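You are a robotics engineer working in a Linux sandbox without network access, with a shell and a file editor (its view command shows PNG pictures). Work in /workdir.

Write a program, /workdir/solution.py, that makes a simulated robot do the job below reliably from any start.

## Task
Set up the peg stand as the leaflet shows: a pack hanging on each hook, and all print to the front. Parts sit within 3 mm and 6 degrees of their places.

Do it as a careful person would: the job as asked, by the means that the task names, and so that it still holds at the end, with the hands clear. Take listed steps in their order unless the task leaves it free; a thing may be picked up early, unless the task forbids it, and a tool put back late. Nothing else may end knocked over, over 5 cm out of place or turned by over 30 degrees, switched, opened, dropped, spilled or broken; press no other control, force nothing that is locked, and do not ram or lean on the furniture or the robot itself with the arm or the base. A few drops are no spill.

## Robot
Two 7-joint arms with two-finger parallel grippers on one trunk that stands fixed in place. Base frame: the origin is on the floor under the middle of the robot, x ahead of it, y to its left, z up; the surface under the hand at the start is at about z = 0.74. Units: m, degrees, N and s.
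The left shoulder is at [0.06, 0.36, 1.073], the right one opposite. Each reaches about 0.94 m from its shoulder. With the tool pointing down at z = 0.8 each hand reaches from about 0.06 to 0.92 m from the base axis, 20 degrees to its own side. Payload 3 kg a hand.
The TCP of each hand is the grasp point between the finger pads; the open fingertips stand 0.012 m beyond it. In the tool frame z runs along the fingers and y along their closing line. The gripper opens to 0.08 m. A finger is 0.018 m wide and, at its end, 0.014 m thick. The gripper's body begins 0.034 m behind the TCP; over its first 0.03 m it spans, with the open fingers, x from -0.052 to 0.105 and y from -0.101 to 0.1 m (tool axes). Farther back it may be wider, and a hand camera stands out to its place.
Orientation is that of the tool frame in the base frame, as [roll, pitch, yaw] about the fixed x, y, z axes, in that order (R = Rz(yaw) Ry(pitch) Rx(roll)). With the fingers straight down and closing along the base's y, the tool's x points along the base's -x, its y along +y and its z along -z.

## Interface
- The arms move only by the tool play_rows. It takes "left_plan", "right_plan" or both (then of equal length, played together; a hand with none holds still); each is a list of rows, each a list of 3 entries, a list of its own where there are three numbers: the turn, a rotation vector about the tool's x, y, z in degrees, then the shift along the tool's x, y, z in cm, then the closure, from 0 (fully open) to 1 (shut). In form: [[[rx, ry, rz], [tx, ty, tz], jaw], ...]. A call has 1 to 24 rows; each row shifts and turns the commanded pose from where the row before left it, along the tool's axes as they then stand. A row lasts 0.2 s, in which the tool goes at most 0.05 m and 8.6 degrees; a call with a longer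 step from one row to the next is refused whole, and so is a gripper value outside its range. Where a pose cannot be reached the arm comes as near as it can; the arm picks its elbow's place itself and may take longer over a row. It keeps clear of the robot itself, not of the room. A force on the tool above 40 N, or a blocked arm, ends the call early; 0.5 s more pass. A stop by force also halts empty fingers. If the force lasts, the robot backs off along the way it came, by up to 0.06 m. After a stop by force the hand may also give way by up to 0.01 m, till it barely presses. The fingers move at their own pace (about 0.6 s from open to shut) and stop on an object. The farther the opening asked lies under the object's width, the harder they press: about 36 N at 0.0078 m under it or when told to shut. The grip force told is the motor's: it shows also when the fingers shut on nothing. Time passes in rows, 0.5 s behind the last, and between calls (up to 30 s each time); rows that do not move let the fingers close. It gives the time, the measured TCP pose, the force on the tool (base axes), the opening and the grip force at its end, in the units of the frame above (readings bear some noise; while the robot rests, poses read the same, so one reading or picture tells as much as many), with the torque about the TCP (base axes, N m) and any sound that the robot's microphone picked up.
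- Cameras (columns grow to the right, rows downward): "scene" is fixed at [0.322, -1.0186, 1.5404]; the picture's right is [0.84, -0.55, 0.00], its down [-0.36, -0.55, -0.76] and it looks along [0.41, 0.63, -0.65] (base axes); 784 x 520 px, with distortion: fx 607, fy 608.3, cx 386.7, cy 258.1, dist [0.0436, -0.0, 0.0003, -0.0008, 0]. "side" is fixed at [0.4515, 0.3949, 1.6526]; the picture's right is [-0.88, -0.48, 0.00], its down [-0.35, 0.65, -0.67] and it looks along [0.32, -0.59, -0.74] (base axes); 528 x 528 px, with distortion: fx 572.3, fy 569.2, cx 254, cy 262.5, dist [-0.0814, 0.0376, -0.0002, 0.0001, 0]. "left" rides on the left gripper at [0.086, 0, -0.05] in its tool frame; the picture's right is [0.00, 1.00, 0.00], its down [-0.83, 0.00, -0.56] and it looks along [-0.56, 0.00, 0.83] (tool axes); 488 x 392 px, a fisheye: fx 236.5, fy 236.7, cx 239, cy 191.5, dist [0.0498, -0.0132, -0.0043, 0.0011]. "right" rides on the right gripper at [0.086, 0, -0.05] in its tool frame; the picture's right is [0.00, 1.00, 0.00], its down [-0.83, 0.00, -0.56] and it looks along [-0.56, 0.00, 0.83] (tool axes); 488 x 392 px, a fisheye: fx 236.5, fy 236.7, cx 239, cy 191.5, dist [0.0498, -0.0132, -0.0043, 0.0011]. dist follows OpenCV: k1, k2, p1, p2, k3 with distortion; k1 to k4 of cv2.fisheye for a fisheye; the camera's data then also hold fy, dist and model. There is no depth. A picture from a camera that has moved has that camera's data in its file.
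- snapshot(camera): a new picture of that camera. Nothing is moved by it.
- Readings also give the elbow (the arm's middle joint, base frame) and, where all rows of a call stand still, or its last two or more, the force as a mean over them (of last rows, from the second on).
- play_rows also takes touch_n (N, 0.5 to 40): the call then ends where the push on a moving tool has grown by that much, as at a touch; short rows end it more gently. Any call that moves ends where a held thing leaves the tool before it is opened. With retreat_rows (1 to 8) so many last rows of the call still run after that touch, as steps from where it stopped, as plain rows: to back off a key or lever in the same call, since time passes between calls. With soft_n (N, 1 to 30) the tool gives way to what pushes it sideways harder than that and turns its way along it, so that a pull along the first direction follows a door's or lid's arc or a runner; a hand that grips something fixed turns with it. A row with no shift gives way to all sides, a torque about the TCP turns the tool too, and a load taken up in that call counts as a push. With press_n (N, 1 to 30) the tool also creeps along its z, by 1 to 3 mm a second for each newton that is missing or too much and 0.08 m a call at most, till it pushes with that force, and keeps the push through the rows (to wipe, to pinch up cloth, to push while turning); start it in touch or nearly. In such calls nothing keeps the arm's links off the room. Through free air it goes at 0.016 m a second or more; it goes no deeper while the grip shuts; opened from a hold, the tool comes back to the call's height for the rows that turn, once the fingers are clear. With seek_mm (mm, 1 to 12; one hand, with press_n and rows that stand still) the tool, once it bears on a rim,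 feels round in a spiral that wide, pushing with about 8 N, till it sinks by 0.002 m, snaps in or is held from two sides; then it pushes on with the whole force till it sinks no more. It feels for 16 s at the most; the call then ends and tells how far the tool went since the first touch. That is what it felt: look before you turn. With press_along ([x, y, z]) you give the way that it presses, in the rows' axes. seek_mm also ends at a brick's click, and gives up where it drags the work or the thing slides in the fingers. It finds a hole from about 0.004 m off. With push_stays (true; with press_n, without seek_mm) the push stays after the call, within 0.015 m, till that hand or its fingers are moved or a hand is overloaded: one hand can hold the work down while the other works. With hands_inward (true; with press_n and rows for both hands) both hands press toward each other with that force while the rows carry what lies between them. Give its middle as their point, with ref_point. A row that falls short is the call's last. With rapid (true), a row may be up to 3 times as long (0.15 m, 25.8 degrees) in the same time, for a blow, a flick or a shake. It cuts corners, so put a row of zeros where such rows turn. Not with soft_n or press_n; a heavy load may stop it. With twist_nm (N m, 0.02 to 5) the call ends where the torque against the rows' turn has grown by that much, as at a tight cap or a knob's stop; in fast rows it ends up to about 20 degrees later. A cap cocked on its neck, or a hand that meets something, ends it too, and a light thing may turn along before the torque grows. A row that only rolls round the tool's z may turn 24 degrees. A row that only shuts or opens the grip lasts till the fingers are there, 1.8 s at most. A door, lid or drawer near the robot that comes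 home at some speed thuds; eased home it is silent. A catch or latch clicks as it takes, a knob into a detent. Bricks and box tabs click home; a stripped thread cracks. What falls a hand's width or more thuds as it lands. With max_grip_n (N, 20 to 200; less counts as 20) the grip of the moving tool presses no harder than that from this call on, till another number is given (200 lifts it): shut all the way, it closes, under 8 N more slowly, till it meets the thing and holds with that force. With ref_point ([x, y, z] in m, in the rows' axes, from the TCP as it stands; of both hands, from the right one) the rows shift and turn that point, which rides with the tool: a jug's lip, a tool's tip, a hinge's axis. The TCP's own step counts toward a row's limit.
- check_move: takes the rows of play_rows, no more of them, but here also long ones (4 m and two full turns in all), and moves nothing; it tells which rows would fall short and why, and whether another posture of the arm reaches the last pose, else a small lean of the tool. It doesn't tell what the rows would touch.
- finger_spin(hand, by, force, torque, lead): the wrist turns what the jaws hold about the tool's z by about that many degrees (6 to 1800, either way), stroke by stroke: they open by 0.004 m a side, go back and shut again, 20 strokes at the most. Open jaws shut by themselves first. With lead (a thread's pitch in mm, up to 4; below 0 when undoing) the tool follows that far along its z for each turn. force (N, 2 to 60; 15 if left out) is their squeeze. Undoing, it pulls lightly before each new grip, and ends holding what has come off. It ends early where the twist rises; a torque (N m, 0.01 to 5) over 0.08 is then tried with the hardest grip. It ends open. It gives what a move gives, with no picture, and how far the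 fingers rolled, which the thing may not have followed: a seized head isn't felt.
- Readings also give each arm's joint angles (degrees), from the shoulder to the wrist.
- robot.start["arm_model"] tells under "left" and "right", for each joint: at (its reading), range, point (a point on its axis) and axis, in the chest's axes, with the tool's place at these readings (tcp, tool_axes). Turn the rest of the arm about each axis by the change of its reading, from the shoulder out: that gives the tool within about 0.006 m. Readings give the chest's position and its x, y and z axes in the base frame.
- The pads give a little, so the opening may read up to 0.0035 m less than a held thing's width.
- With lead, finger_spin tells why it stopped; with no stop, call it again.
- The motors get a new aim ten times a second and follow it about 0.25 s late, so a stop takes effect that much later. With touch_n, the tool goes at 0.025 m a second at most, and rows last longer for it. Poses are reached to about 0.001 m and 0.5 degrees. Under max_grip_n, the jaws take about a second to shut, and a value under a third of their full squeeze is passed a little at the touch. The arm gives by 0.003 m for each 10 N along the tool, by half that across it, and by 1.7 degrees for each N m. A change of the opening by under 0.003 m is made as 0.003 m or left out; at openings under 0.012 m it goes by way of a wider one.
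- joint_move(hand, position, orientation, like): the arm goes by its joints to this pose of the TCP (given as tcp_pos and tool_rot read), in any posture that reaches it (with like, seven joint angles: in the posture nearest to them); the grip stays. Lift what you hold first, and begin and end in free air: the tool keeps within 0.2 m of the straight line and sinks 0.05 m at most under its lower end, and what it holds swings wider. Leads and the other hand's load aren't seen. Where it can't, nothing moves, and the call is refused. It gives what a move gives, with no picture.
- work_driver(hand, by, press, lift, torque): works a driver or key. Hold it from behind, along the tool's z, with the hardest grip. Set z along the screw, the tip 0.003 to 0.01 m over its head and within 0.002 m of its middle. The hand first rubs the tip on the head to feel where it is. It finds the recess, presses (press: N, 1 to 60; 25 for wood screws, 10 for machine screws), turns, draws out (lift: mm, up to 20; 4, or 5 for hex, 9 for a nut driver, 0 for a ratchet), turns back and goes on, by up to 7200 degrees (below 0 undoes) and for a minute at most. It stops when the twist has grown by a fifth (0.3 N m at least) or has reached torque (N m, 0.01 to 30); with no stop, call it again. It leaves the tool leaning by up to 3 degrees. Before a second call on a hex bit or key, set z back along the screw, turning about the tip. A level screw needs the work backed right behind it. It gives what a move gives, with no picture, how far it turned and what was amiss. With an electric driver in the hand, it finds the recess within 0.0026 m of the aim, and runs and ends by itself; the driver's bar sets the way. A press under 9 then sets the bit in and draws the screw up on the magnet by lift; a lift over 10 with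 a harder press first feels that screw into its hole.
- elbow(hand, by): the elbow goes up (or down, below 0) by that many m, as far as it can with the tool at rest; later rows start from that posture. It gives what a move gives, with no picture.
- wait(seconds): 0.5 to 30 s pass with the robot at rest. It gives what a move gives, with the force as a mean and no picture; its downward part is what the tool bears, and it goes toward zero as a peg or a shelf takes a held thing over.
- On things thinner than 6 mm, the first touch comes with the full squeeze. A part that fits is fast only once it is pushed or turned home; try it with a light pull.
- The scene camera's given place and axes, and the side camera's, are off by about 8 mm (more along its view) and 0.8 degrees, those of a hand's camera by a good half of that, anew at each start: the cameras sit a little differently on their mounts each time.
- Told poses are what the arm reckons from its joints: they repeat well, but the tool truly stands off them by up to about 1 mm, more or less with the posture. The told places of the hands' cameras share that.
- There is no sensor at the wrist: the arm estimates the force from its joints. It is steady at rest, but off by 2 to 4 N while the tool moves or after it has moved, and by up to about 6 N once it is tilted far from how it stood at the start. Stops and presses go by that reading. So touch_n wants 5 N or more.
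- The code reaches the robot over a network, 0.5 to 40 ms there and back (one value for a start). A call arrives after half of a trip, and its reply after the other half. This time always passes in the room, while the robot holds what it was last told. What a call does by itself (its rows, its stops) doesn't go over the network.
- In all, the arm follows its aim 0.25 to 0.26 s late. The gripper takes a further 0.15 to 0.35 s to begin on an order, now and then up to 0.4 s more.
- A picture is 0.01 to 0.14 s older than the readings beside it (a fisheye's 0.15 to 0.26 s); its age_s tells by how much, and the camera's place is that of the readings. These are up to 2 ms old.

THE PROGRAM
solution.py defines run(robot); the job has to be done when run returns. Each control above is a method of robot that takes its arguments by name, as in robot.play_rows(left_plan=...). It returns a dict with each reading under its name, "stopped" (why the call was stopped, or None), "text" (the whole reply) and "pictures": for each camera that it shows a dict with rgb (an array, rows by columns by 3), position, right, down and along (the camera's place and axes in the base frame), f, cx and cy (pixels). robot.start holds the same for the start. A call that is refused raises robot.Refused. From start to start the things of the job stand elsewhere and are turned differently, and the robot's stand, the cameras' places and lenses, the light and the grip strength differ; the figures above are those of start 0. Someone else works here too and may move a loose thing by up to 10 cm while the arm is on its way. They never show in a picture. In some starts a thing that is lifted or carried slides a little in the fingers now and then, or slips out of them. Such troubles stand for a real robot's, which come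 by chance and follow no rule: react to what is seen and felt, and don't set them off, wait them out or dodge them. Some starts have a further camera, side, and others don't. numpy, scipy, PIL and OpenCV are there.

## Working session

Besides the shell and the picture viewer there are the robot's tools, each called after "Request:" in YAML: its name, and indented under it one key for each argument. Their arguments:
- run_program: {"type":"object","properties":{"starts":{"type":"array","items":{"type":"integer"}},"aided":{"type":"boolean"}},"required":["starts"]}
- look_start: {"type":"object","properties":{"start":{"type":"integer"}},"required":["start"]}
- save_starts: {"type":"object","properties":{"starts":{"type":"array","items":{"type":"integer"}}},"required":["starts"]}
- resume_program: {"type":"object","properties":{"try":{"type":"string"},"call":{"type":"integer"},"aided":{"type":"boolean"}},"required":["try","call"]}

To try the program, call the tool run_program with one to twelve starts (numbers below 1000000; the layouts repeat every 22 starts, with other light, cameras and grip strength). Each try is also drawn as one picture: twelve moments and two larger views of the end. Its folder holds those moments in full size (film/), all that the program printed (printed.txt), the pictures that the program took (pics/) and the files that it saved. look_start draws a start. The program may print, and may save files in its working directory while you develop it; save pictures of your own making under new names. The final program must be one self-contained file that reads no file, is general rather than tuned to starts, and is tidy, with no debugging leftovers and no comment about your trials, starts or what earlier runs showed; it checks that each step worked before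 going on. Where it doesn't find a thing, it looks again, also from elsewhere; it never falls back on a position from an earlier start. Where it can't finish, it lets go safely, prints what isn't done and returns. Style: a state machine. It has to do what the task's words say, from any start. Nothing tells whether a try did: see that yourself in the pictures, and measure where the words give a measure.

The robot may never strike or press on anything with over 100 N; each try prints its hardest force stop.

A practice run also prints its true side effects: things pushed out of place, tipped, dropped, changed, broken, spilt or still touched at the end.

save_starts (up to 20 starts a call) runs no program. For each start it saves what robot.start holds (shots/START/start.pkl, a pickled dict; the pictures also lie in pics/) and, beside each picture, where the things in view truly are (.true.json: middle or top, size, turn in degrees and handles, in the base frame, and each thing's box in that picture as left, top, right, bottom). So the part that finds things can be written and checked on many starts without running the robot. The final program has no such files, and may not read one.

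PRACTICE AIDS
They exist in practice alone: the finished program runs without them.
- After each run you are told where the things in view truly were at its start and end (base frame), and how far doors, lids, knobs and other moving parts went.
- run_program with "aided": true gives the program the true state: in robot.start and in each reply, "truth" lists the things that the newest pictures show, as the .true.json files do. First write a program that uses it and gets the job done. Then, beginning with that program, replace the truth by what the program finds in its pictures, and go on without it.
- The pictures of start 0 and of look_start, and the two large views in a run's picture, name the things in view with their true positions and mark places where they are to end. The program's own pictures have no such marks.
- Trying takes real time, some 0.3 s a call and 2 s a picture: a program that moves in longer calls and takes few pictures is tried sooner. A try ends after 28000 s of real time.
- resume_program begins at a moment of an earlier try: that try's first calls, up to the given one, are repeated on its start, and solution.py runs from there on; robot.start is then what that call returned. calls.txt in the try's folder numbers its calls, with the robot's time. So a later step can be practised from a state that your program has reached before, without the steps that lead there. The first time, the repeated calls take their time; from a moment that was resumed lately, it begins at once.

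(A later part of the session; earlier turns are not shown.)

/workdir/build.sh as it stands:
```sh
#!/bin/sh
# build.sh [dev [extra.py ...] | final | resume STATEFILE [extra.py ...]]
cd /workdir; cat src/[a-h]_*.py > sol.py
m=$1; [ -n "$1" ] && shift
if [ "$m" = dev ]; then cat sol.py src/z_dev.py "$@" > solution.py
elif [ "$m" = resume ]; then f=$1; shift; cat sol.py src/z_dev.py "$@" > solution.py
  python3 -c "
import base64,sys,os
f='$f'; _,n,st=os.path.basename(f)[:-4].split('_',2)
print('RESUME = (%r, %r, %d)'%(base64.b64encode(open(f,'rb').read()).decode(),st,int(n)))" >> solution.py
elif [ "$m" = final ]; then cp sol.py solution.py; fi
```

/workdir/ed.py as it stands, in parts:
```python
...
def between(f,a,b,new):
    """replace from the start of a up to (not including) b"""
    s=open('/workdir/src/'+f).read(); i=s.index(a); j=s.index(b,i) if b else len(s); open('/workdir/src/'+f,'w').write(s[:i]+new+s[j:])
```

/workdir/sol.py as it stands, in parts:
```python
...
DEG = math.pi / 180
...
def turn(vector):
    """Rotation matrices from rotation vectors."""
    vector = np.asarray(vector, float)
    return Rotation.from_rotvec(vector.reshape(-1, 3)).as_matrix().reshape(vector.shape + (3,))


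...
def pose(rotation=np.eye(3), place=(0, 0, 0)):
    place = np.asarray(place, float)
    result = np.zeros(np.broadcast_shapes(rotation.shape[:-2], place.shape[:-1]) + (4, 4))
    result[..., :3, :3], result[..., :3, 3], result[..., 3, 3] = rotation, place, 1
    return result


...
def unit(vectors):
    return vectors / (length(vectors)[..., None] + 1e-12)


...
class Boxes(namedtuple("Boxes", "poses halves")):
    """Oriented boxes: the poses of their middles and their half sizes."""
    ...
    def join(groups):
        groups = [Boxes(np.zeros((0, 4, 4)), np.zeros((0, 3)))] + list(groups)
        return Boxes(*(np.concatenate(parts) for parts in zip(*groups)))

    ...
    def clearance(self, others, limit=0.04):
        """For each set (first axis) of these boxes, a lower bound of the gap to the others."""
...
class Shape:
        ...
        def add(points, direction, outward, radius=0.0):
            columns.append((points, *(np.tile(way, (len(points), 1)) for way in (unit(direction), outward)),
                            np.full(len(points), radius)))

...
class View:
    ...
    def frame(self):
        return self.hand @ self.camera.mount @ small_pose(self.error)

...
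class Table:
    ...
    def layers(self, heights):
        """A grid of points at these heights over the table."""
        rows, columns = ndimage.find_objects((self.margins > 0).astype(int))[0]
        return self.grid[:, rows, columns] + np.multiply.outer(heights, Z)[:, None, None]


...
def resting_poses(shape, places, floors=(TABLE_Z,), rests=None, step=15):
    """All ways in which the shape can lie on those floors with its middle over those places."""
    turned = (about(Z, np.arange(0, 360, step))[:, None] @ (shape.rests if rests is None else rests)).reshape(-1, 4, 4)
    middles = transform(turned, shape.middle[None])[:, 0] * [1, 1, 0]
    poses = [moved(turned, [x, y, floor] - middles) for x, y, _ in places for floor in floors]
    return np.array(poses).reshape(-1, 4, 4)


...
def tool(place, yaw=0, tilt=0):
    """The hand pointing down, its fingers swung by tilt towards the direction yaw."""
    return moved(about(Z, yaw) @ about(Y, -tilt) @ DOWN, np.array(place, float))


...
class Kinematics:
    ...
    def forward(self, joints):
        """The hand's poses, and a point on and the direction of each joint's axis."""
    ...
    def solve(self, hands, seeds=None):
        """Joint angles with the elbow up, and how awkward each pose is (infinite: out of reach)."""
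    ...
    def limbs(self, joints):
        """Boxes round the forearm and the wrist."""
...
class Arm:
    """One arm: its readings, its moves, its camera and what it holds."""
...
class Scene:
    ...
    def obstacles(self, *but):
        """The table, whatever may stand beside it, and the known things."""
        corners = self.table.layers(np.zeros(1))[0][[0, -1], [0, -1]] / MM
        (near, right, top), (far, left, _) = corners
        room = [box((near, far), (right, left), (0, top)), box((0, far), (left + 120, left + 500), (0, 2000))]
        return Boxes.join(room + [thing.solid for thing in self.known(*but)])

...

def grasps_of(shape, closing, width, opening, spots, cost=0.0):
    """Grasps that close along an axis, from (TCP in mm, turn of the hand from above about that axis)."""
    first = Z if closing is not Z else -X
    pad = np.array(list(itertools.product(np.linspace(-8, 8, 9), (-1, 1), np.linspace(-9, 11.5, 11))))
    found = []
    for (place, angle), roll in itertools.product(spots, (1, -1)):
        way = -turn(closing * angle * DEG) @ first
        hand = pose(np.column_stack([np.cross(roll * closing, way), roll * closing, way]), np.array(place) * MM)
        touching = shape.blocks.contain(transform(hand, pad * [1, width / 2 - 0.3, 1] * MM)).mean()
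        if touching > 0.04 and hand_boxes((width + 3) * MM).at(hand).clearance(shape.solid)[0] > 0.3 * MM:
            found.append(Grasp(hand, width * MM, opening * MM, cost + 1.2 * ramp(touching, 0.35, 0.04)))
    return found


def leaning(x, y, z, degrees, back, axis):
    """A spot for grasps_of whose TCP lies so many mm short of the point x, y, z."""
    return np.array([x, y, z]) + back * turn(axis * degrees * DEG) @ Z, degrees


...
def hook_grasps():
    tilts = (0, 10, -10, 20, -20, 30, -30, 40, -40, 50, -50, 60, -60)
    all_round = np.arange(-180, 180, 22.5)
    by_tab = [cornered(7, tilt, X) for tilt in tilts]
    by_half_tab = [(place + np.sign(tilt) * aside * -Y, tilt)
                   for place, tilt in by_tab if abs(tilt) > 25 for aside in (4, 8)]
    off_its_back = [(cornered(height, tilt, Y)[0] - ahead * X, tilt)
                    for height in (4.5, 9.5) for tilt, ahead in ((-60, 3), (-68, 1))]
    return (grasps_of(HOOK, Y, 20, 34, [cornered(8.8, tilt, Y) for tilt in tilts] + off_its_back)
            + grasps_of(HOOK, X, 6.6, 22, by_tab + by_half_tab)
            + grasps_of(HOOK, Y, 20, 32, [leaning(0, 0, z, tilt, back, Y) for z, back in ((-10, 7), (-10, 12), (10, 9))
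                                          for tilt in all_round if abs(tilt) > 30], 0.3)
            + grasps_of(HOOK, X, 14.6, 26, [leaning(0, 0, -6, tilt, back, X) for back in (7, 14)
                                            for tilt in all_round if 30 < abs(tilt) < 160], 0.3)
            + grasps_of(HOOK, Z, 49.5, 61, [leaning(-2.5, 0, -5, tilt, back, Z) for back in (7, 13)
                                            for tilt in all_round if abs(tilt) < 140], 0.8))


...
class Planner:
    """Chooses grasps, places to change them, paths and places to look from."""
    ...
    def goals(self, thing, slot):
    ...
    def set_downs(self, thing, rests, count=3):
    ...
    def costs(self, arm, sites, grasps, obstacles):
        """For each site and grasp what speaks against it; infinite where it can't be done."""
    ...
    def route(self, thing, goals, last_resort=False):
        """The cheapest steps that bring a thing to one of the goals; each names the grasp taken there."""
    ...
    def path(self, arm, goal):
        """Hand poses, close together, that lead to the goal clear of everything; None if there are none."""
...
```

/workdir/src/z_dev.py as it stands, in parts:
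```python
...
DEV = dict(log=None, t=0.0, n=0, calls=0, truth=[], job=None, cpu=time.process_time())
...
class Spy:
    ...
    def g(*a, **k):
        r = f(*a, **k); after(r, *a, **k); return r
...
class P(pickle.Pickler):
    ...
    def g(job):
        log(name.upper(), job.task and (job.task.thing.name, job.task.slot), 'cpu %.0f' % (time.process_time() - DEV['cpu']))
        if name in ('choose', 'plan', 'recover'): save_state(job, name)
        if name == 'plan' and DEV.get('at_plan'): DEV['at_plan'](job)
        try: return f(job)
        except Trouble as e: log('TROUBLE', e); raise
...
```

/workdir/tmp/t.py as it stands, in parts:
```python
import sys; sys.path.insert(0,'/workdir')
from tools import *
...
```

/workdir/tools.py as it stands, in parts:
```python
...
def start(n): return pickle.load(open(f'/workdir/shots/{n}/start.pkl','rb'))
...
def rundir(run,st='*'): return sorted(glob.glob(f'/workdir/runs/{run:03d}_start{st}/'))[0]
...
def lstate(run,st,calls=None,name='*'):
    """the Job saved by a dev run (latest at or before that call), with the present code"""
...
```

```bash
cd /workdir && cat > tmp/e.py <<'EOF'
import sys; sys.path.insert(0,'/workdir'); from ed import *
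sub('f_planner.py','''def grasps_of(shape''','''def towards_hand(axis, degrees):
    """The direction in which a hand lies that is turned about its closing axis: from above, or else from the front."""
    return turn(axis * degrees * DEG) @ (-X if axis is Z else Z)


def grasps_of(shape''')
sub('f_planner.py','''    """Grasps that close along an axis, from (TCP in mm, turn of the hand from above about that axis)."""
    first = Z if closing is not Z else -X
''','''    """Grasps that close along an axis, from (TCP in mm, turn of the hand about that axis)."""
''')
sub('f_planner.py','''        way = -turn(closing * angle * DEG) @ first
''','''        way = -towards_hand(closing, angle)
''')
sub('f_planner.py','''back * turn(axis * degrees * DEG) @ Z, degrees''','''back * towards_hand(axis, degrees), degrees''')
sub('f_planner.py','''for tilt in all_round if abs(tilt) > 30], 0.3)''','''for tilt in [*all_round, -142, -150] if abs(tilt) > 30], 0.3)''')
sub('f_planner.py','''[leaning(-2.5, 0, -5, tilt, back, Z) for back in (7, 13)
                                            for tilt in all_round if abs(tilt) < 140], 0.8))''','''[leaning(-3, 0, -5, side * tilt, back, Z) for back in (7, 11)
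                                            for side in (1, -1) for tilt in (38, 45, 52, 60)], 1.5))''')
EOF
python tmp/e.py && ./build.sh && python tmp/t.py | sed -n '/----/,$p' | cut -c1-250
cat > t_hookrest.py <<'EOF'
import sys; sys.path.insert(0,'/workdir')
from tools import *
import sol as S, time
run,st,call,slot=map(int,sys.argv[1:5])
m,job=lstate(run,st,call,'plan'); sc=job.scene; pl=job.planner; h=job.task.thing
for a in pl.arms: a.held=None
h.carrier=None
for spot in ((0.66,-0.7),(0.63,-0.2)):
  for k in (1,2,3,4):
    h.pose=S.resting_poses(h.shape,[np.r_[spot,0.74]],rests=h.shape.rests[k:k+1],step=30)[2]; t=time.time()
    print(spot,k,end=' '); pl.route(h,pl.goals(h,slot))
EOF
python t_hookrest.py 39 105 160 0 | sed -E 's/ (from|cam)\[[^]]*\]//g; s/\(0\.[0-9]{4} [^)]*\)//g; s/ lean0//g' | cut -c1-220
```

```text
----
z+38 z+45 z+52 z+60 z-38 z-45 z-52 z-60
0 x-68 x-60 x-50 x-45 x-40 x-30 x-20 x-10 x+0 x+10 x+20 x+30 x+40 x+45 x+50 x+60 x+68 y-68 y-60 y-50 y-45 y-40 y-30 y-20 y-10 y+0 y+10 y+20 y+30 y+40 y+45 y+50 y+60 y+68
1 y-180 y-158 y-150 y-142 y+90 y+112 y+135 y+158
2 y-135 y-68 y-60 y-45 z-52 z-45 z-38 z+38 z+45 z+52
3 x+40 x+45 x+50 x+60 x+68 x+90 x+112 x+135 z+38 z+45 z+52 z+60
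4 x-135 x-112 x-90 x-68 x-60 x-50 x-45 x-40 z-60 z-52 z-45 z-38
(0.66, -0.7) 1    0.0 #0    route NONE
(0.66, -0.7) 2    0.0 #0    route origin right y[-9  0 17] | table [120.  90.   0.] right y[-9  0 17] | rack right x[ 0 -5 22] | bar right 
(0.66, -0.7) 3    0.0 #0    route NONE
(0.66, -0.7) 4    0.0 #0    route origin right x[  0 -14  -6] | table [-90.   0. 150.] right x[ 0 -9 22] | rack right x[ 0 -5 22] | bar right 
(0.63, -0.2) 1    0.0 #0    route NONE
(0.63, -0.2) 2    0.0 #0    route origin right y[-9  0 17] | table [120.  90.   0.] right y[-9  0 17] | rack right x[ 0 -5 22] | bar right 
(0.63, -0.2) 3    0.0 #0    route NONE
(0.63, -0.2) 4    0.0 #0    route origin right x[ 0 -9 22] | rack right x[ 0 -5 22] | bar right 
```

```bash
cd /workdir && cat > tmp/t.py <<'EOF'
import sys; sys.path.insert(0,'/workdir')
from tools import *
import sol as S, time
m,job=lstate(39,105,160,'plan'); sc=job.scene; pl=job.planner; h=job.task.thing
for a in pl.arms: a.held=None
h.carrier=None
G=pl.grasps[h.shape]; ob=sc.obstacles(h)
def d(g): 
    k=abs(g.pose[:3,1]).argmax(); w=-g.pose[:3,2]
    return 'xyz'[k]+'%+d'%round(np.degrees([np.arctan2(w[1],w[2]),np.arctan2(w[0],w[2]),np.arctan2(w[1],-w[0])][k]))
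def ds(gs): return ' '.join(sorted({d(g) for g in gs},key=lambda s:(s[0],int(s[1:]))))
h.pose=S.resting_poses(h.shape,[np.r_[0.63,-0.2,0.74]],rests=h.shape.rests[3:4],step=30)[2]
ex=m.Planner.extend
def e(s,reached,*a):
    r=ex(s,reached,*a); print('ext',ds(G[g] for arm,g in r)); return r
m.Planner.extend=e
pl.route(h,pl.goals(h,0))
for s in [s for s in pl.set_downs(h,h.shape.rests[2:3],1) if s.kind=='table']:
    c=np.minimum(*[pl.costs(a,[s],G,ob)[0] for a in pl.arms]); print(s.way[0][:2,3].round(2),round(np.degrees(np.arctan2(*s.way[0][1::-1,2]))),ds(g for g,x in zip(G,c) if np.isfinite(x)))
EOF
python tmp/t.py | cut -c1-250
```

```text
ext 
ext x+40 x+45 x+50 x+60 x+68 x+90 x+112 x+135 z+38 z+45 z+52 z+60
ext x+30 x+40 x+45 x+50 x+60 x+68 x+90 x+112 x+135 y-10 y+20 y+30 y+40 y+45 y+50 y+60 y+68 z+38 z+45 z+52 z+60
ext x+10 x+20 x+30 x+40 x+45 x+50 x+60 x+68 x+90 x+112 x+135 y-10 y+10 y+20 y+30 y+40 y+45 y+50 y+60 y+68 z+38 z+45 z+52 z+60
ext x+10 x+20 x+30 x+40 x+45 x+50 x+60 x+68 x+90 x+112 x+135 y-10 y+10 y+20 y+30 y+40 y+45 y+50 y+60 y+68 z+38 z+45 z+52 z+60
   0.0 #0    route NONE
[0.7 0.3] 0 
[0.7 0.3] 30 
[0.7 0.3] 60 
[0.7 0.3] 90 
[0.7 0.3] 120 
[0.7 0.3] 150 
[0.7 0.3] 180 
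[0.7 0.3] -150 
[0.7 0.3] -120 
[0.7 0.3] -90 
[0.7 0.3] -60 
[0.7 0.3] -30 
```

```bash
cd /workdir && cat > tmp/t2.py <<'EOF'
import sys; sys.path.insert(0,'/workdir')
from tools import *
import sol as S, time
for st,call in ((105,160),(101,120)):
  m,job=lstate(39,st,call,'plan'); sc=job.scene; pl=job.planner; h=job.task.thing
  ob=sc.obstacles(h); print(st,'table',sc.table.layers(np.zeros(1))[0][[0,-1],[0,-1]].round(3).tolist(), 'wall',ob.poses[1,:3,3],ob.halves[1])
  for a in pl.arms:
    k=a.kinematics; print(a.side,k.shoulder*1e3,round(k.span,3),np.degrees(k.limits).round().tolist())
  a=pl.arms[0]; k=a.kinematics
  for place in ((0.76,0.1,0.81),(0.7,0.3,0.76),(0.62,0.25,0.76)):
    for yaw,tilt in ((0,0),(0,25),(-40,45),(180,-25)):
      hd=m.tool(place,yaw,tilt)[None]; j,s=k.solve(hd); print(place,yaw,tilt,s.round(1),np.degrees(j[0]).round(),(k.limbs(j).clearance(ob)*1e3).round(),end=' | ')
    print()
EOF
python tmp/t2.py | cut -c1-420
```

```text
105 table [[0.555, -0.86, 0.74], [1.29, 0.465, 0.74]] wall [0.6 0.8 1. ] [0.6 0.2 1. ]
left [  59.9  360.1 1073. ] 0.719 [[-164.0, 164.0], [-99.0, 99.0], [-164.0, 164.0], [6.0, 174.0], [-164.0, 164.0], [-33.0, 179.0], [-209.0, 119.0]]
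right [  59.9 -359.9 1073. ] 0.719 [[-164.0, 164.0], [-99.0, 99.0], [-164.0, 164.0], [6.0, 174.0], [-164.0, 164.0], [-33.0, 179.0], [-209.0, 119.0]]
(0.76, 0.1, 0.81) 0 0 [0.] [19. 55.  2. 73. -2. 52. 21.] [-54.] | (0.76, 0.1, 0.81) 0 25 [0.2] [ 25.  48.  -6.  95. -18.  15.  39.] [-122.] | (0.76, 0.1, 0.81) -40 45 [1.] [  12.   50.   15.   89.   97.    4. -118.] [-102.] | (0.76, 0.1, 0.81) 180 -25 [0.2] [  25.   48.   -6.   95.  -18.   15. -141.] [-122.] | 
(0.7, 0.3, 0.76) 0 0 [0.] [  5.  44.   0. 104.  -0.  33.   6.] [-114.] | (0.7, 0.3, 0.76) 0 25 [0.7] [ 11.  43.  -4. 119.   3.  -6.   5.] [-157.] | (0.7, 0.3, 0.76) -40 45 [0.6] [  -9.   44.   15.  108.  109.   19. -145.] [-158.] | (0.7, 0.3, 0.76) 180 -25 [0.7] [  11.   43.   -4.  119.    3.   -6. -175.] [-157.] | 
(0.62, 0.25, 0.76) 0 0 [0.] [ 10.  35.   1. 120.  -1.  24.  12.] [-133.] | (0.62, 0.25, 0.76) 0 25 [1.] [ 21.  38.  -4. 132.  19. -14.  -2.] [-24.] | (0.62, 0.25, 0.76) -40 45 [0.7] [  -3.   36.   13.  121.  130.   22. -162.] [-151.] | (0.62, 0.25, 0.76) 180 -25 [1.] [  21.   38.   -4.  132.   19.  -14. -182.] [-24.] | 
101 table [[0.495, -0.855, 0.74], [1.24, 0.465, 0.74]] wall [0.6 0.8 1. ] [0.6 0.2 1. ]
left [  60.2  360.  1073.1] 0.719 [[-164.0, 164.0], [-99.0, 99.0], [-164.0, 164.0], [6.0, 174.0], [-164.0, 164.0], [-33.0, 179.0], [-209.0, 119.0]]
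right [  60.2 -360.  1073.1] 0.719 [[-164.0, 164.0], [-99.0, 99.0], [-164.0, 164.0], [6.0, 174.0], [-164.0, 164.0], [-33.0, 179.0], [-209.0, 119.0]]
(0.76, 0.1, 0.81) 0 0 [0.] [19. 55.  2. 73. -2. 52. 21.] [-25.] | (0.76, 0.1, 0.81) 0 25 [0.2] [ 25.  48.  -6.  95. -18.  15.  39.] [-122.] | (0.76, 0.1, 0.81) -40 45 [1.] [  12.   50.   15.   89.   98.    4. -118.] [-102.] | (0.76, 0.1, 0.81) 180 -25 [0.2] [  25.   48.   -6.   95.  -18.   15. -141.] [-122.] | 
(0.7, 0.3, 0.76) 0 0 [0.] [  5.  44.   0. 104.  -0.  33.   6.] [-114.] | (0.7, 0.3, 0.76) 0 25 [0.7] [ 11.  43.  -4. 119.   3.  -6.   5.] [-201.] | (0.7, 0.3, 0.76) -40 45 [0.6] [  -9.   44.   15.  108.  109.   19. -145.] [-158.] | (0.7, 0.3, 0.76) 180 -25 [0.7] [  11.   43.   -4.  119.    3.   -6. -175.] [-201.] | 
(0.62, 0.25, 0.76) 0 0 [0.] [ 10.  35.   1. 121.  -1.  24.  12.] [-133.] | (0.62, 0.25, 0.76) 0 25 [1.] [ 21.  38.  -4. 132.  19. -14.  -2.] [-84.] | (0.62, 0.25, 0.76) -40 45 [0.7] [  -4.   36.   13.  121.  130.   22. -162.] [-152.] | (0.62, 0.25, 0.76) 180 -25 [1.] [  21.   38.   -4.  132.   19.  -14. -182.] [-84.] | 
```

```bash
cd /workdir && sed -n 97,152p src/a_geometry.py; cat > tmp/t2.py <<'EOF'
import sys; sys.path.insert(0,'/workdir')
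from tools import *
import sol as S, time
m,job=lstate(39,105,160,'plan'); sc=job.scene; pl=job.planner; h=job.task.thing
ob=sc.obstacles(h); a=pl.arms[0]; k=a.kinematics; np.set_printoptions(precision=3)
hd=m.tool((0.7,0.3,0.76),0,0)[None]; j,s=k.solve(hd); L=k.limbs(j); print(L.poses[0,:,:3].round(3), L.halves)
for i in range(len(ob.poses)):
    c=L.clearance(m.Boxes(ob.poses[i:i+1],ob.halves[i:i+1]))
    if c[0]<0: print(i,c,ob.poses[i,:3,3],ob.halves[i])
EOF
python tmp/t2.py | cut -c1-420
```

```text
class Boxes(namedtuple("Boxes", "poses halves")):
    """Oriented boxes: the poses of their middles and their half sizes."""

    def at(self, frame):
        return Boxes(frame[..., None, :, :] @ self.poses, self.halves)

    @staticmethod
    def join(groups):
        groups = [Boxes(np.zeros((0, 4, 4)), np.zeros((0, 3)))] + list(groups)
        return Boxes(*(np.concatenate(parts) for parts in zip(*groups)))

    def local(self, points):
        return transform(inverse(self.poses), points)

    def contain(self, points):
        return (abs(self.local(points)) < self.halves[:, None]).all(-1).any(0)

    def lowest(self):
        return (self.poses[:, 2, 3] - (abs(self.poses[:, 2, :3]) * self.halves).sum(1)).min()

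    def entry(self, eye, offsets):
        """Where the rays eye + t * offsets first meet a box, as t."""
        start = self.local(eye[None])
        slope = 1 / (offsets @ self.poses[:, :3, :3] + 1e-15)
        middle, spread = -start * slope, (self.halves[:, None] - 0.05 * MM) * abs(slope)
        near, far = (middle - spread).max(-1), (middle + spread).min(-1)
        return np.where((far > near) & (near > 0), near, np.inf).min(0, initial=np.inf)

    def clearance(self, others, limit=0.04):
        """For each set (first axis) of these boxes, a lower bound of the gap to the others."""
        poses = self.poses.reshape((-1,) + self.poses.shape[-3:])
        halves = np.broadcast_to(self.halves, poses.shape[:2] + (3,))
        result = np.full(len(poses), limit)
        centres = others.local(poses[..., :3, 3].reshape(-1, 3))
        outside = length(np.maximum(abs(centres) - others.halves[:, None], 0))
        other, own = np.nonzero(outside < length(halves).ravel() + limit)
        a, b = others.halves[other], halves.reshape(-1, 3)[own]
        t = centres[other, own]
        r = np.swapaxes(others.poses[other, :3, :3], 1, 2) @ poses.reshape(-1, 4, 4)[own, :3, :3]
        s = abs(r)
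        gap = np.maximum((abs(t) - a - np.einsum("nij,nj->ni", s, b)).max(1),
                         (abs(np.einsum("ni,nij->nj", t, r)) - b - np.einsum("ni,nij->nj", a, s)).max(1))
        for i, j in itertools.product(range(3), repeat=2):
            i1, i2, j1, j2 = (i + 1) % 3, (i + 2) % 3, (j + 1) % 3, (j + 2) % 3
            size = np.hypot(r[:, i1, j], r[:, i2, j])
            apart = (abs(t[:, i2] * r[:, i1, j] - t[:, i1] * r[:, i2, j]) - a[:, i1] * s[:, i2, j]
                     - a[:, i2] * s[:, i1, j] - b[:, j1] * s[:, i, j2] - b[:, j2] * s[:, i, j1])
            gap = np.where(size > 0.05, np.maximum(gap, apart / (size + 1e-9)), gap)
        np.minimum.at(result, own // poses.shape[1], gap)
        return result


def box(x, y, z, frame=np.eye(4)):
    """One box from its extents in mm; a single number stands for plus and minus that."""
    span = np.array([(-e, e) if np.isscalar(e) else sorted(e) for e in (x, y, z)], float) * MM
    return Boxes((frame @ pose(place=span.mean(1)))[None], (np.diff(span, axis=1) / 2).T)
[[[-0.539  0.099 -0.836  0.699]
  [ 0.054  0.995  0.083  0.3  ]
  [ 0.84  -0.    -0.542  0.833]]

 [[ 0.995  0.099  0.     0.656]
  [-0.099  0.995  0.     0.304]
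  [-0.    -0.     1.     0.967]]] [[0.21  0.1   0.055]
 [0.09  0.06  0.06 ]]
0 [-0.114] [ 0.923 -0.198  0.37 ] [0.368 0.662 0.37 ]
23 [-0.014] [0.76  0.1   0.743] [0.02  0.105 0.003]
```

```bash
cd /workdir && cat > tmp/t2.py <<'EOF'
import sys; sys.path.insert(0,'/workdir')
from tools import *
import sol as S
np.set_printoptions(precision=2,suppress=True,linewidth=200)
for f in sorted(glob.glob('shots/*/start.pkl'))[:3]:
    st=pickle.load(open(f,'rb'))
    for side in ('left','right'):
        a=S.Arm(type('R',(),dict(start=st)),side); k=a.kinematics; _,p,ax=k.forward(a.joints[None]); p,ax=p[0],ax[0]
        print(f,side,'ax4',ax[4],'elbow->wrist',S.unit(p[5]-p[3]),'ax6.z',ax[6]@a.pose[:3,2], 'box',k.limbs(a.joints[None]).poses[0,:,:3,3].ravel(),'wrist',p[5],'elbow',p[3])
EOF
python tmp/t2.py; grep -n "def limbs" -A 12 bak/*.py old/*.py | grep -n "axes\[:, 4\]\|0.16" | cut -c1-200 | head
```

```text
shots/0/start.pkl left ax4 [-0.75  0.23  0.62] elbow->wrist [ 0.85 -0.27 -0.45] ax6.z -0.9999997138502248 box [0.54 0.2  1.12 0.46 0.23 1.22] wrist [0.42 0.24 1.22] elbow [0.08 0.35 1.4 ]
shots/0/start.pkl right ax4 [ 0.81  0.16 -0.57] elbow->wrist [ 0.91  0.19 -0.38] ax6.z 0.9999995384715145 box [ 0.29 -0.3   1.34  0.46 -0.27  1.25] wrist [ 0.42 -0.28  1.25] elbow [ 0.06 -0.35  1.4 ]
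shots/1/start.pkl left ax4 [-0.89  0.12  0.44] elbow->wrist [ 0.96 -0.14 -0.24] ax6.z -0.9999996320272789 box [0.53 0.28 1.23 0.43 0.3  1.3 ] wrist [0.38 0.3  1.3 ] elbow [0.01 0.36 1.39]
shots/1/start.pkl right ax4 [ 0.83  0.4  -0.39] elbow->wrist [ 0.88  0.43 -0.19] ax6.z 0.9999999048390174 box [ 0.37 -0.21  1.37  0.55 -0.13  1.31] wrist [ 0.51 -0.15  1.31] elbow [ 0.16 -0.32  1.38]
shots/10/start.pkl left ax4 [-0.83  0.22  0.52] elbow->wrist [ 0.91 -0.24 -0.32] ax6.z -0.9999997372181728 box [0.69 0.2  1.16 0.6  0.22 1.24] wrist [0.56 0.23 1.24] elbow [0.2  0.33 1.37]
shots/10/start.pkl right ax4 [ 0.8   0.2  -0.57] elbow->wrist [ 0.89  0.23 -0.39] ax6.z 0.9999991645960203 box [ 0.31 -0.29  1.34  0.48 -0.25  1.25] wrist [ 0.43 -0.26  1.25] elbow [ 0.08 -0.35  1.4 ]
8:bak/final_a.py-862-                  for way, ahead in ((axes[:, 4], -0.16), (offset, 0.044))]
22:bak/final_b.py-862-                  for way, ahead in ((axes[:, 4], -0.16), (offset, 0.044))]
```

```bash
cd /workdir && ls bak old | tr '\n' ' '; for r in 008 010 012 014 016 017 020 022 024 025 037; do echo -n "$r: "; cat runs/${r}_start*/log.txt 2>/dev/null | grep -o "route origin lean[0-9]* \(left\|right\) [xyz]" | sed 's/lean[0-9]* //; s/route origin //' | sort | uniq -c | tr '\n' ' '; echo; done; grep -rn "def limbs\|def forearm" -A 9 bak old | grep -i "0.16\|ahead" | cut -c1-220 | head -8
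```

```text
bak: final_a.py final_b.py src_ctx9  old: g1.py g2.py g3.py g4.py 008: 
010: 
012:       5 right x      26 right y 
014:       4 left x       6 right x       6 right y 
016:       1 left x      15 right x       9 right y 
017:      15 left x      42 right x      39 right y 
020: 
022:       1 right y       1 right z 
024:       9 left x      43 right x      52 right y 
025:       8 left x      41 right x      46 right y 
037:       7 left x      28 right x      29 right y       1 right z 
bak/final_b.py-861-        frames = [pose(np.stack([way, across, np.cross(way, across)], -1), wrist + way * ahead)
bak/final_b.py-862-                  for way, ahead in ((axes[:, 4], -0.16), (offset, 0.044))]
bak/src_ctx9/d_arm.py-90-        frames = [pose(np.stack([way, across, np.cross(way, across)], -1), wrist + way * ahead)
bak/src_ctx9/d_arm.py-91-                  for way, ahead in ((axes[:, 4], -0.16), (offset, 0.044))]
bak/final_a.py-861-        frames = [pose(np.stack([way, across, np.cross(way, across)], -1), wrist + way * ahead)
bak/final_a.py-862-                  for way, ahead in ((axes[:, 4], -0.16), (offset, 0.044))]
```

```bash
cd /workdir && cat > tmp/e.py <<'EOF'
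import sys; sys.path.insert(0,'/workdir'); from ed import *
between('d_arm.py','        wrist, across = points[:, 5], axes[:, 5]','        return Boxes(np.stack(frames','''        wrist, across = points[:, 5], axes[:, 5]
        forearm = axes[:, 4] * np.sign(((wrist - points[:, 3]) * axes[:, 4]).sum(1, keepdims=True))
        offset = points[:, 6] - wrist
        offset = unit(offset - (offset * axes[:, 6]).sum(1, keepdims=True) * axes[:, 6])
        frames = [pose(np.stack([way, across, np.cross(way, across)], -1), wrist + way * ahead)
                  for way, ahead in ((forearm, -0.16), (offset, 0.044))]
''')
EOF
python tmp/e.py && ./build.sh && cat > t_routes.py <<'EOF'
import sys; sys.path.insert(0,'/workdir')
from tools import *
import time
for key in sys.argv[1:]:
    run,st=map(int,key.split(':')); out=[]; seen=set()
    for f in sorted(glob.glob(rundir(run,st)+'state_*_plan.bin')):
        m,job=lstate(run,st,int(f.split('state_')[1][:4]),'plan'); m.DEV['log']=open('/dev/null','w'); th,slot=job.task
        if th.carrier or (th.name,slot) in seen: continue
        seen.add((th.name,slot)); t=time.time(); r=job.planner.route(th,job.planner.goals(th,slot))
        def d(s):
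            if not s.grasp: return ''
            g=s.grasp; k=abs(g.pose[:3,1]).argmax(); w=-g.pose[:3,2]
            return s.site.kind[:2]+s.arm.side[0].upper()+'xyz'[k]+'%+d'%round(np.degrees([np.arctan2(w[1],w[2]),np.arctan2(w[0],w[2]),np.arctan2(w[1],-w[0])][k]))+('@%d'%(g.pose[1,3]*1e3) if th.name=='header' else '')
        out.append(th.name[0]+':'+('>'.join(d(s) for s in r[:-1]) if r else 'NONE')+('(%.0fs)'%(time.time()-t) if time.time()-t>6 else ''))
    print(key,job.scene.frame.pose[:2,3].round(2).tolist(),*out,flush=True)
EOF
python t_routes.py 37:82 37:83 37:84 37:85 37:88 37:89 17:12
```

```text
37:82 [0.8, -0.15] h:orRx-10 h:orRx-30 h:orRx-40 r:orRy-15 b:orRy-7 y:orRy-15 h:orLx+42@50>haRx-12@-70
37:83 [0.85, -0.2] h:orRx-10 h:orRx-40 h:orRy-50 r:orRy-15 b:orRy-15 y:orRy-15 h:orLx+12@126>haRx-42@0
37:84 [0.8, -0.2] h:orRx+10 h:orRx-30 h:orRx-40 r:orRy-15 b:orRy+15>taRy-15 y:orRy-15 h:orLx+0@126>haRx-32@-25
37:85 [0.8, -0.25] h:orRx+20 h:orRx-30 h:orRx-30 r:orRy-22 b:orRy-15 y:orRy-15 h:orLx+22@126>haRx-32@0
37:88 [0.8, -0.3] h:orRx+20 h:orRx-30 h:orRx-30 r:orRy-15 b:orRy-15 y:orRy-15 h:orLx+22@126>haRx-32@0
37:89 [0.8, -0.15] h:orRx-10 h:orRx-30 h:orRx-40 r:orRy-15 b:orRy-22 y:orRy-7 h:orLx+42@50>haRx-12@-70
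17:12 [0.85, -0.25] h:orRx+0 h:orRx-30 h:orRx-40 r:orRy-15 b:orRy-15 y:orRy-15 h:orLx+12@126>haRx-42@0
```

```bash
cd /workdir && ls src && wc -l src/*.py && cat build.sh && timeout 500 python t_hookrest.py 39 105 160 0 2>&1 | tail -30
```

```text
a_geometry.py
b_shapes.py
c_vision.py
d_arm.py
e_scene.py
f_planner.py
g_skills.py
h_main.py
x_base.py
x_fresh.py
x_inject.py
x_survey.py
x_t1.py
x_t2.py
x_t3.py
x_t4.py
x_t5.py
z_dev.py
   152 src/a_geometry.py
   200 src/b_shapes.py
   415 src/c_vision.py
   271 src/d_arm.py
   275 src/e_scene.py
   541 src/f_planner.py
   377 src/g_skills.py
   197 src/h_main.py
    80 src/x_base.py
    11 src/x_fresh.py
    34 src/x_inject.py
    25 src/x_survey.py
    42 src/x_t1.py
    34 src/x_t2.py
    52 src/x_t3.py
    20 src/x_t4.py
    12 src/x_t5.py
   145 src/z_dev.py
  2883 total
#!/bin/sh
# build.sh [dev [extra.py ...] | final | resume STATEFILE [extra.py ...]]
cd /workdir; cat src/[a-h]_*.py > sol.py
m=$1; [ -n "$1" ] && shift
if [ "$m" = dev ]; then cat sol.py src/z_dev.py "$@" > solution.py
elif [ "$m" = resume ]; then f=$1; shift; cat sol.py src/z_dev.py "$@" > solution.py
  python3 -c "
import base64,sys,os
f='$f'; _,n,st=os.path.basename(f)[:-4].split('_',2)
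print('RESUME = (%r, %r, %d)'%(base64.b64encode(open(f,'rb').read()).decode(),st,int(n)))" >> solution.py
elif [ "$m" = final ]; then cp sol.py solution.py; fi
(0.66, -0.7) 1    0.0 #0    route NONE
(0.66, -0.7) 2    0.0 #0    route origin lean0 right y[-9  0 17] from[-93   0  37] cam[-4  0 -9] | table (0.6767 -0.6905 0.7473)[120.  90.   0.] right y[-9  0 17] from[-93   0  37] cam[4 0 9] | rack lean0 right x[ 0 -5 22] from[  0 -64  77] cam[0 8 6] | bar lean0 right 
(0.66, -0.7) 3    0.0 #0    route origin lean0 right x[ 0 14 -6] from[  0 100   0] cam[  0   0 -10] | table (0.6805 -0.6927 0.7499)[ 90.   0. -30.] right x[ 0  9 22] from[ 0 64 77] cam[ 0  8 -6] | rack lean0 left x[ 0 -4 21] from[ 0 34 94] cam[ 0 -9  3] | rack lean0 right x[ 0 -5 22] from[  0 -64  77] cam[0 8 6] | bar lean0 right 
(0.66, -0.7) 4    0.0 #0    route origin lean0 right x[  0 -14  -6] from[   0 -100    0] cam[ 0  0 10] | table (0.6731 -0.6884 0.7499)[-90.   0. 150.] right x[ 0 -9 22] from[  0 -64  77] cam[ 0 -8 -6] | rack lean0 right x[ 0 -5 22] from[  0 -64  77] cam[0 8 6] | bar lean0 right 
(0.63, -0.2) 1    0.0 #0    route NONE
(0.63, -0.2) 2    0.0 #0    route origin lean0 right y[-9  0 17] from[-93   0  37] cam[-4  0 -9] | table (0.7017 -0.6655 0.7473)[120.  90.   0.] right y[-9  0 17] from[-93   0  37] cam[4 0 9] | rack lean0 right x[ 0 -5 22] from[  0 -64  77] cam[0 8 6] | bar lean0 right 
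(0.63, -0.2) 3    0.0 #0    route origin lean0 left x[  0  13 -11] from[  0  92 -38] cam[0 4 9] | table (0.6555 0.3073 0.7499)[ 90.   0. -30.] left x[ 0  9 22] from[ 0 64 77] cam[ 0  8 -6] | rack lean0 right x[ 0 -5 22] from[  0 -64  77] cam[0 8 6] | bar lean0 right 
(0.63, -0.2) 4    0.0 #0    route origin lean0 right x[ 0 -9 22] from[  0 -64  77] cam[ 0 -8 -6] | rack lean0 right x[ 0 -5 22] from[  0 -64  77] cam[0 8 6] | bar lean0 right 
```

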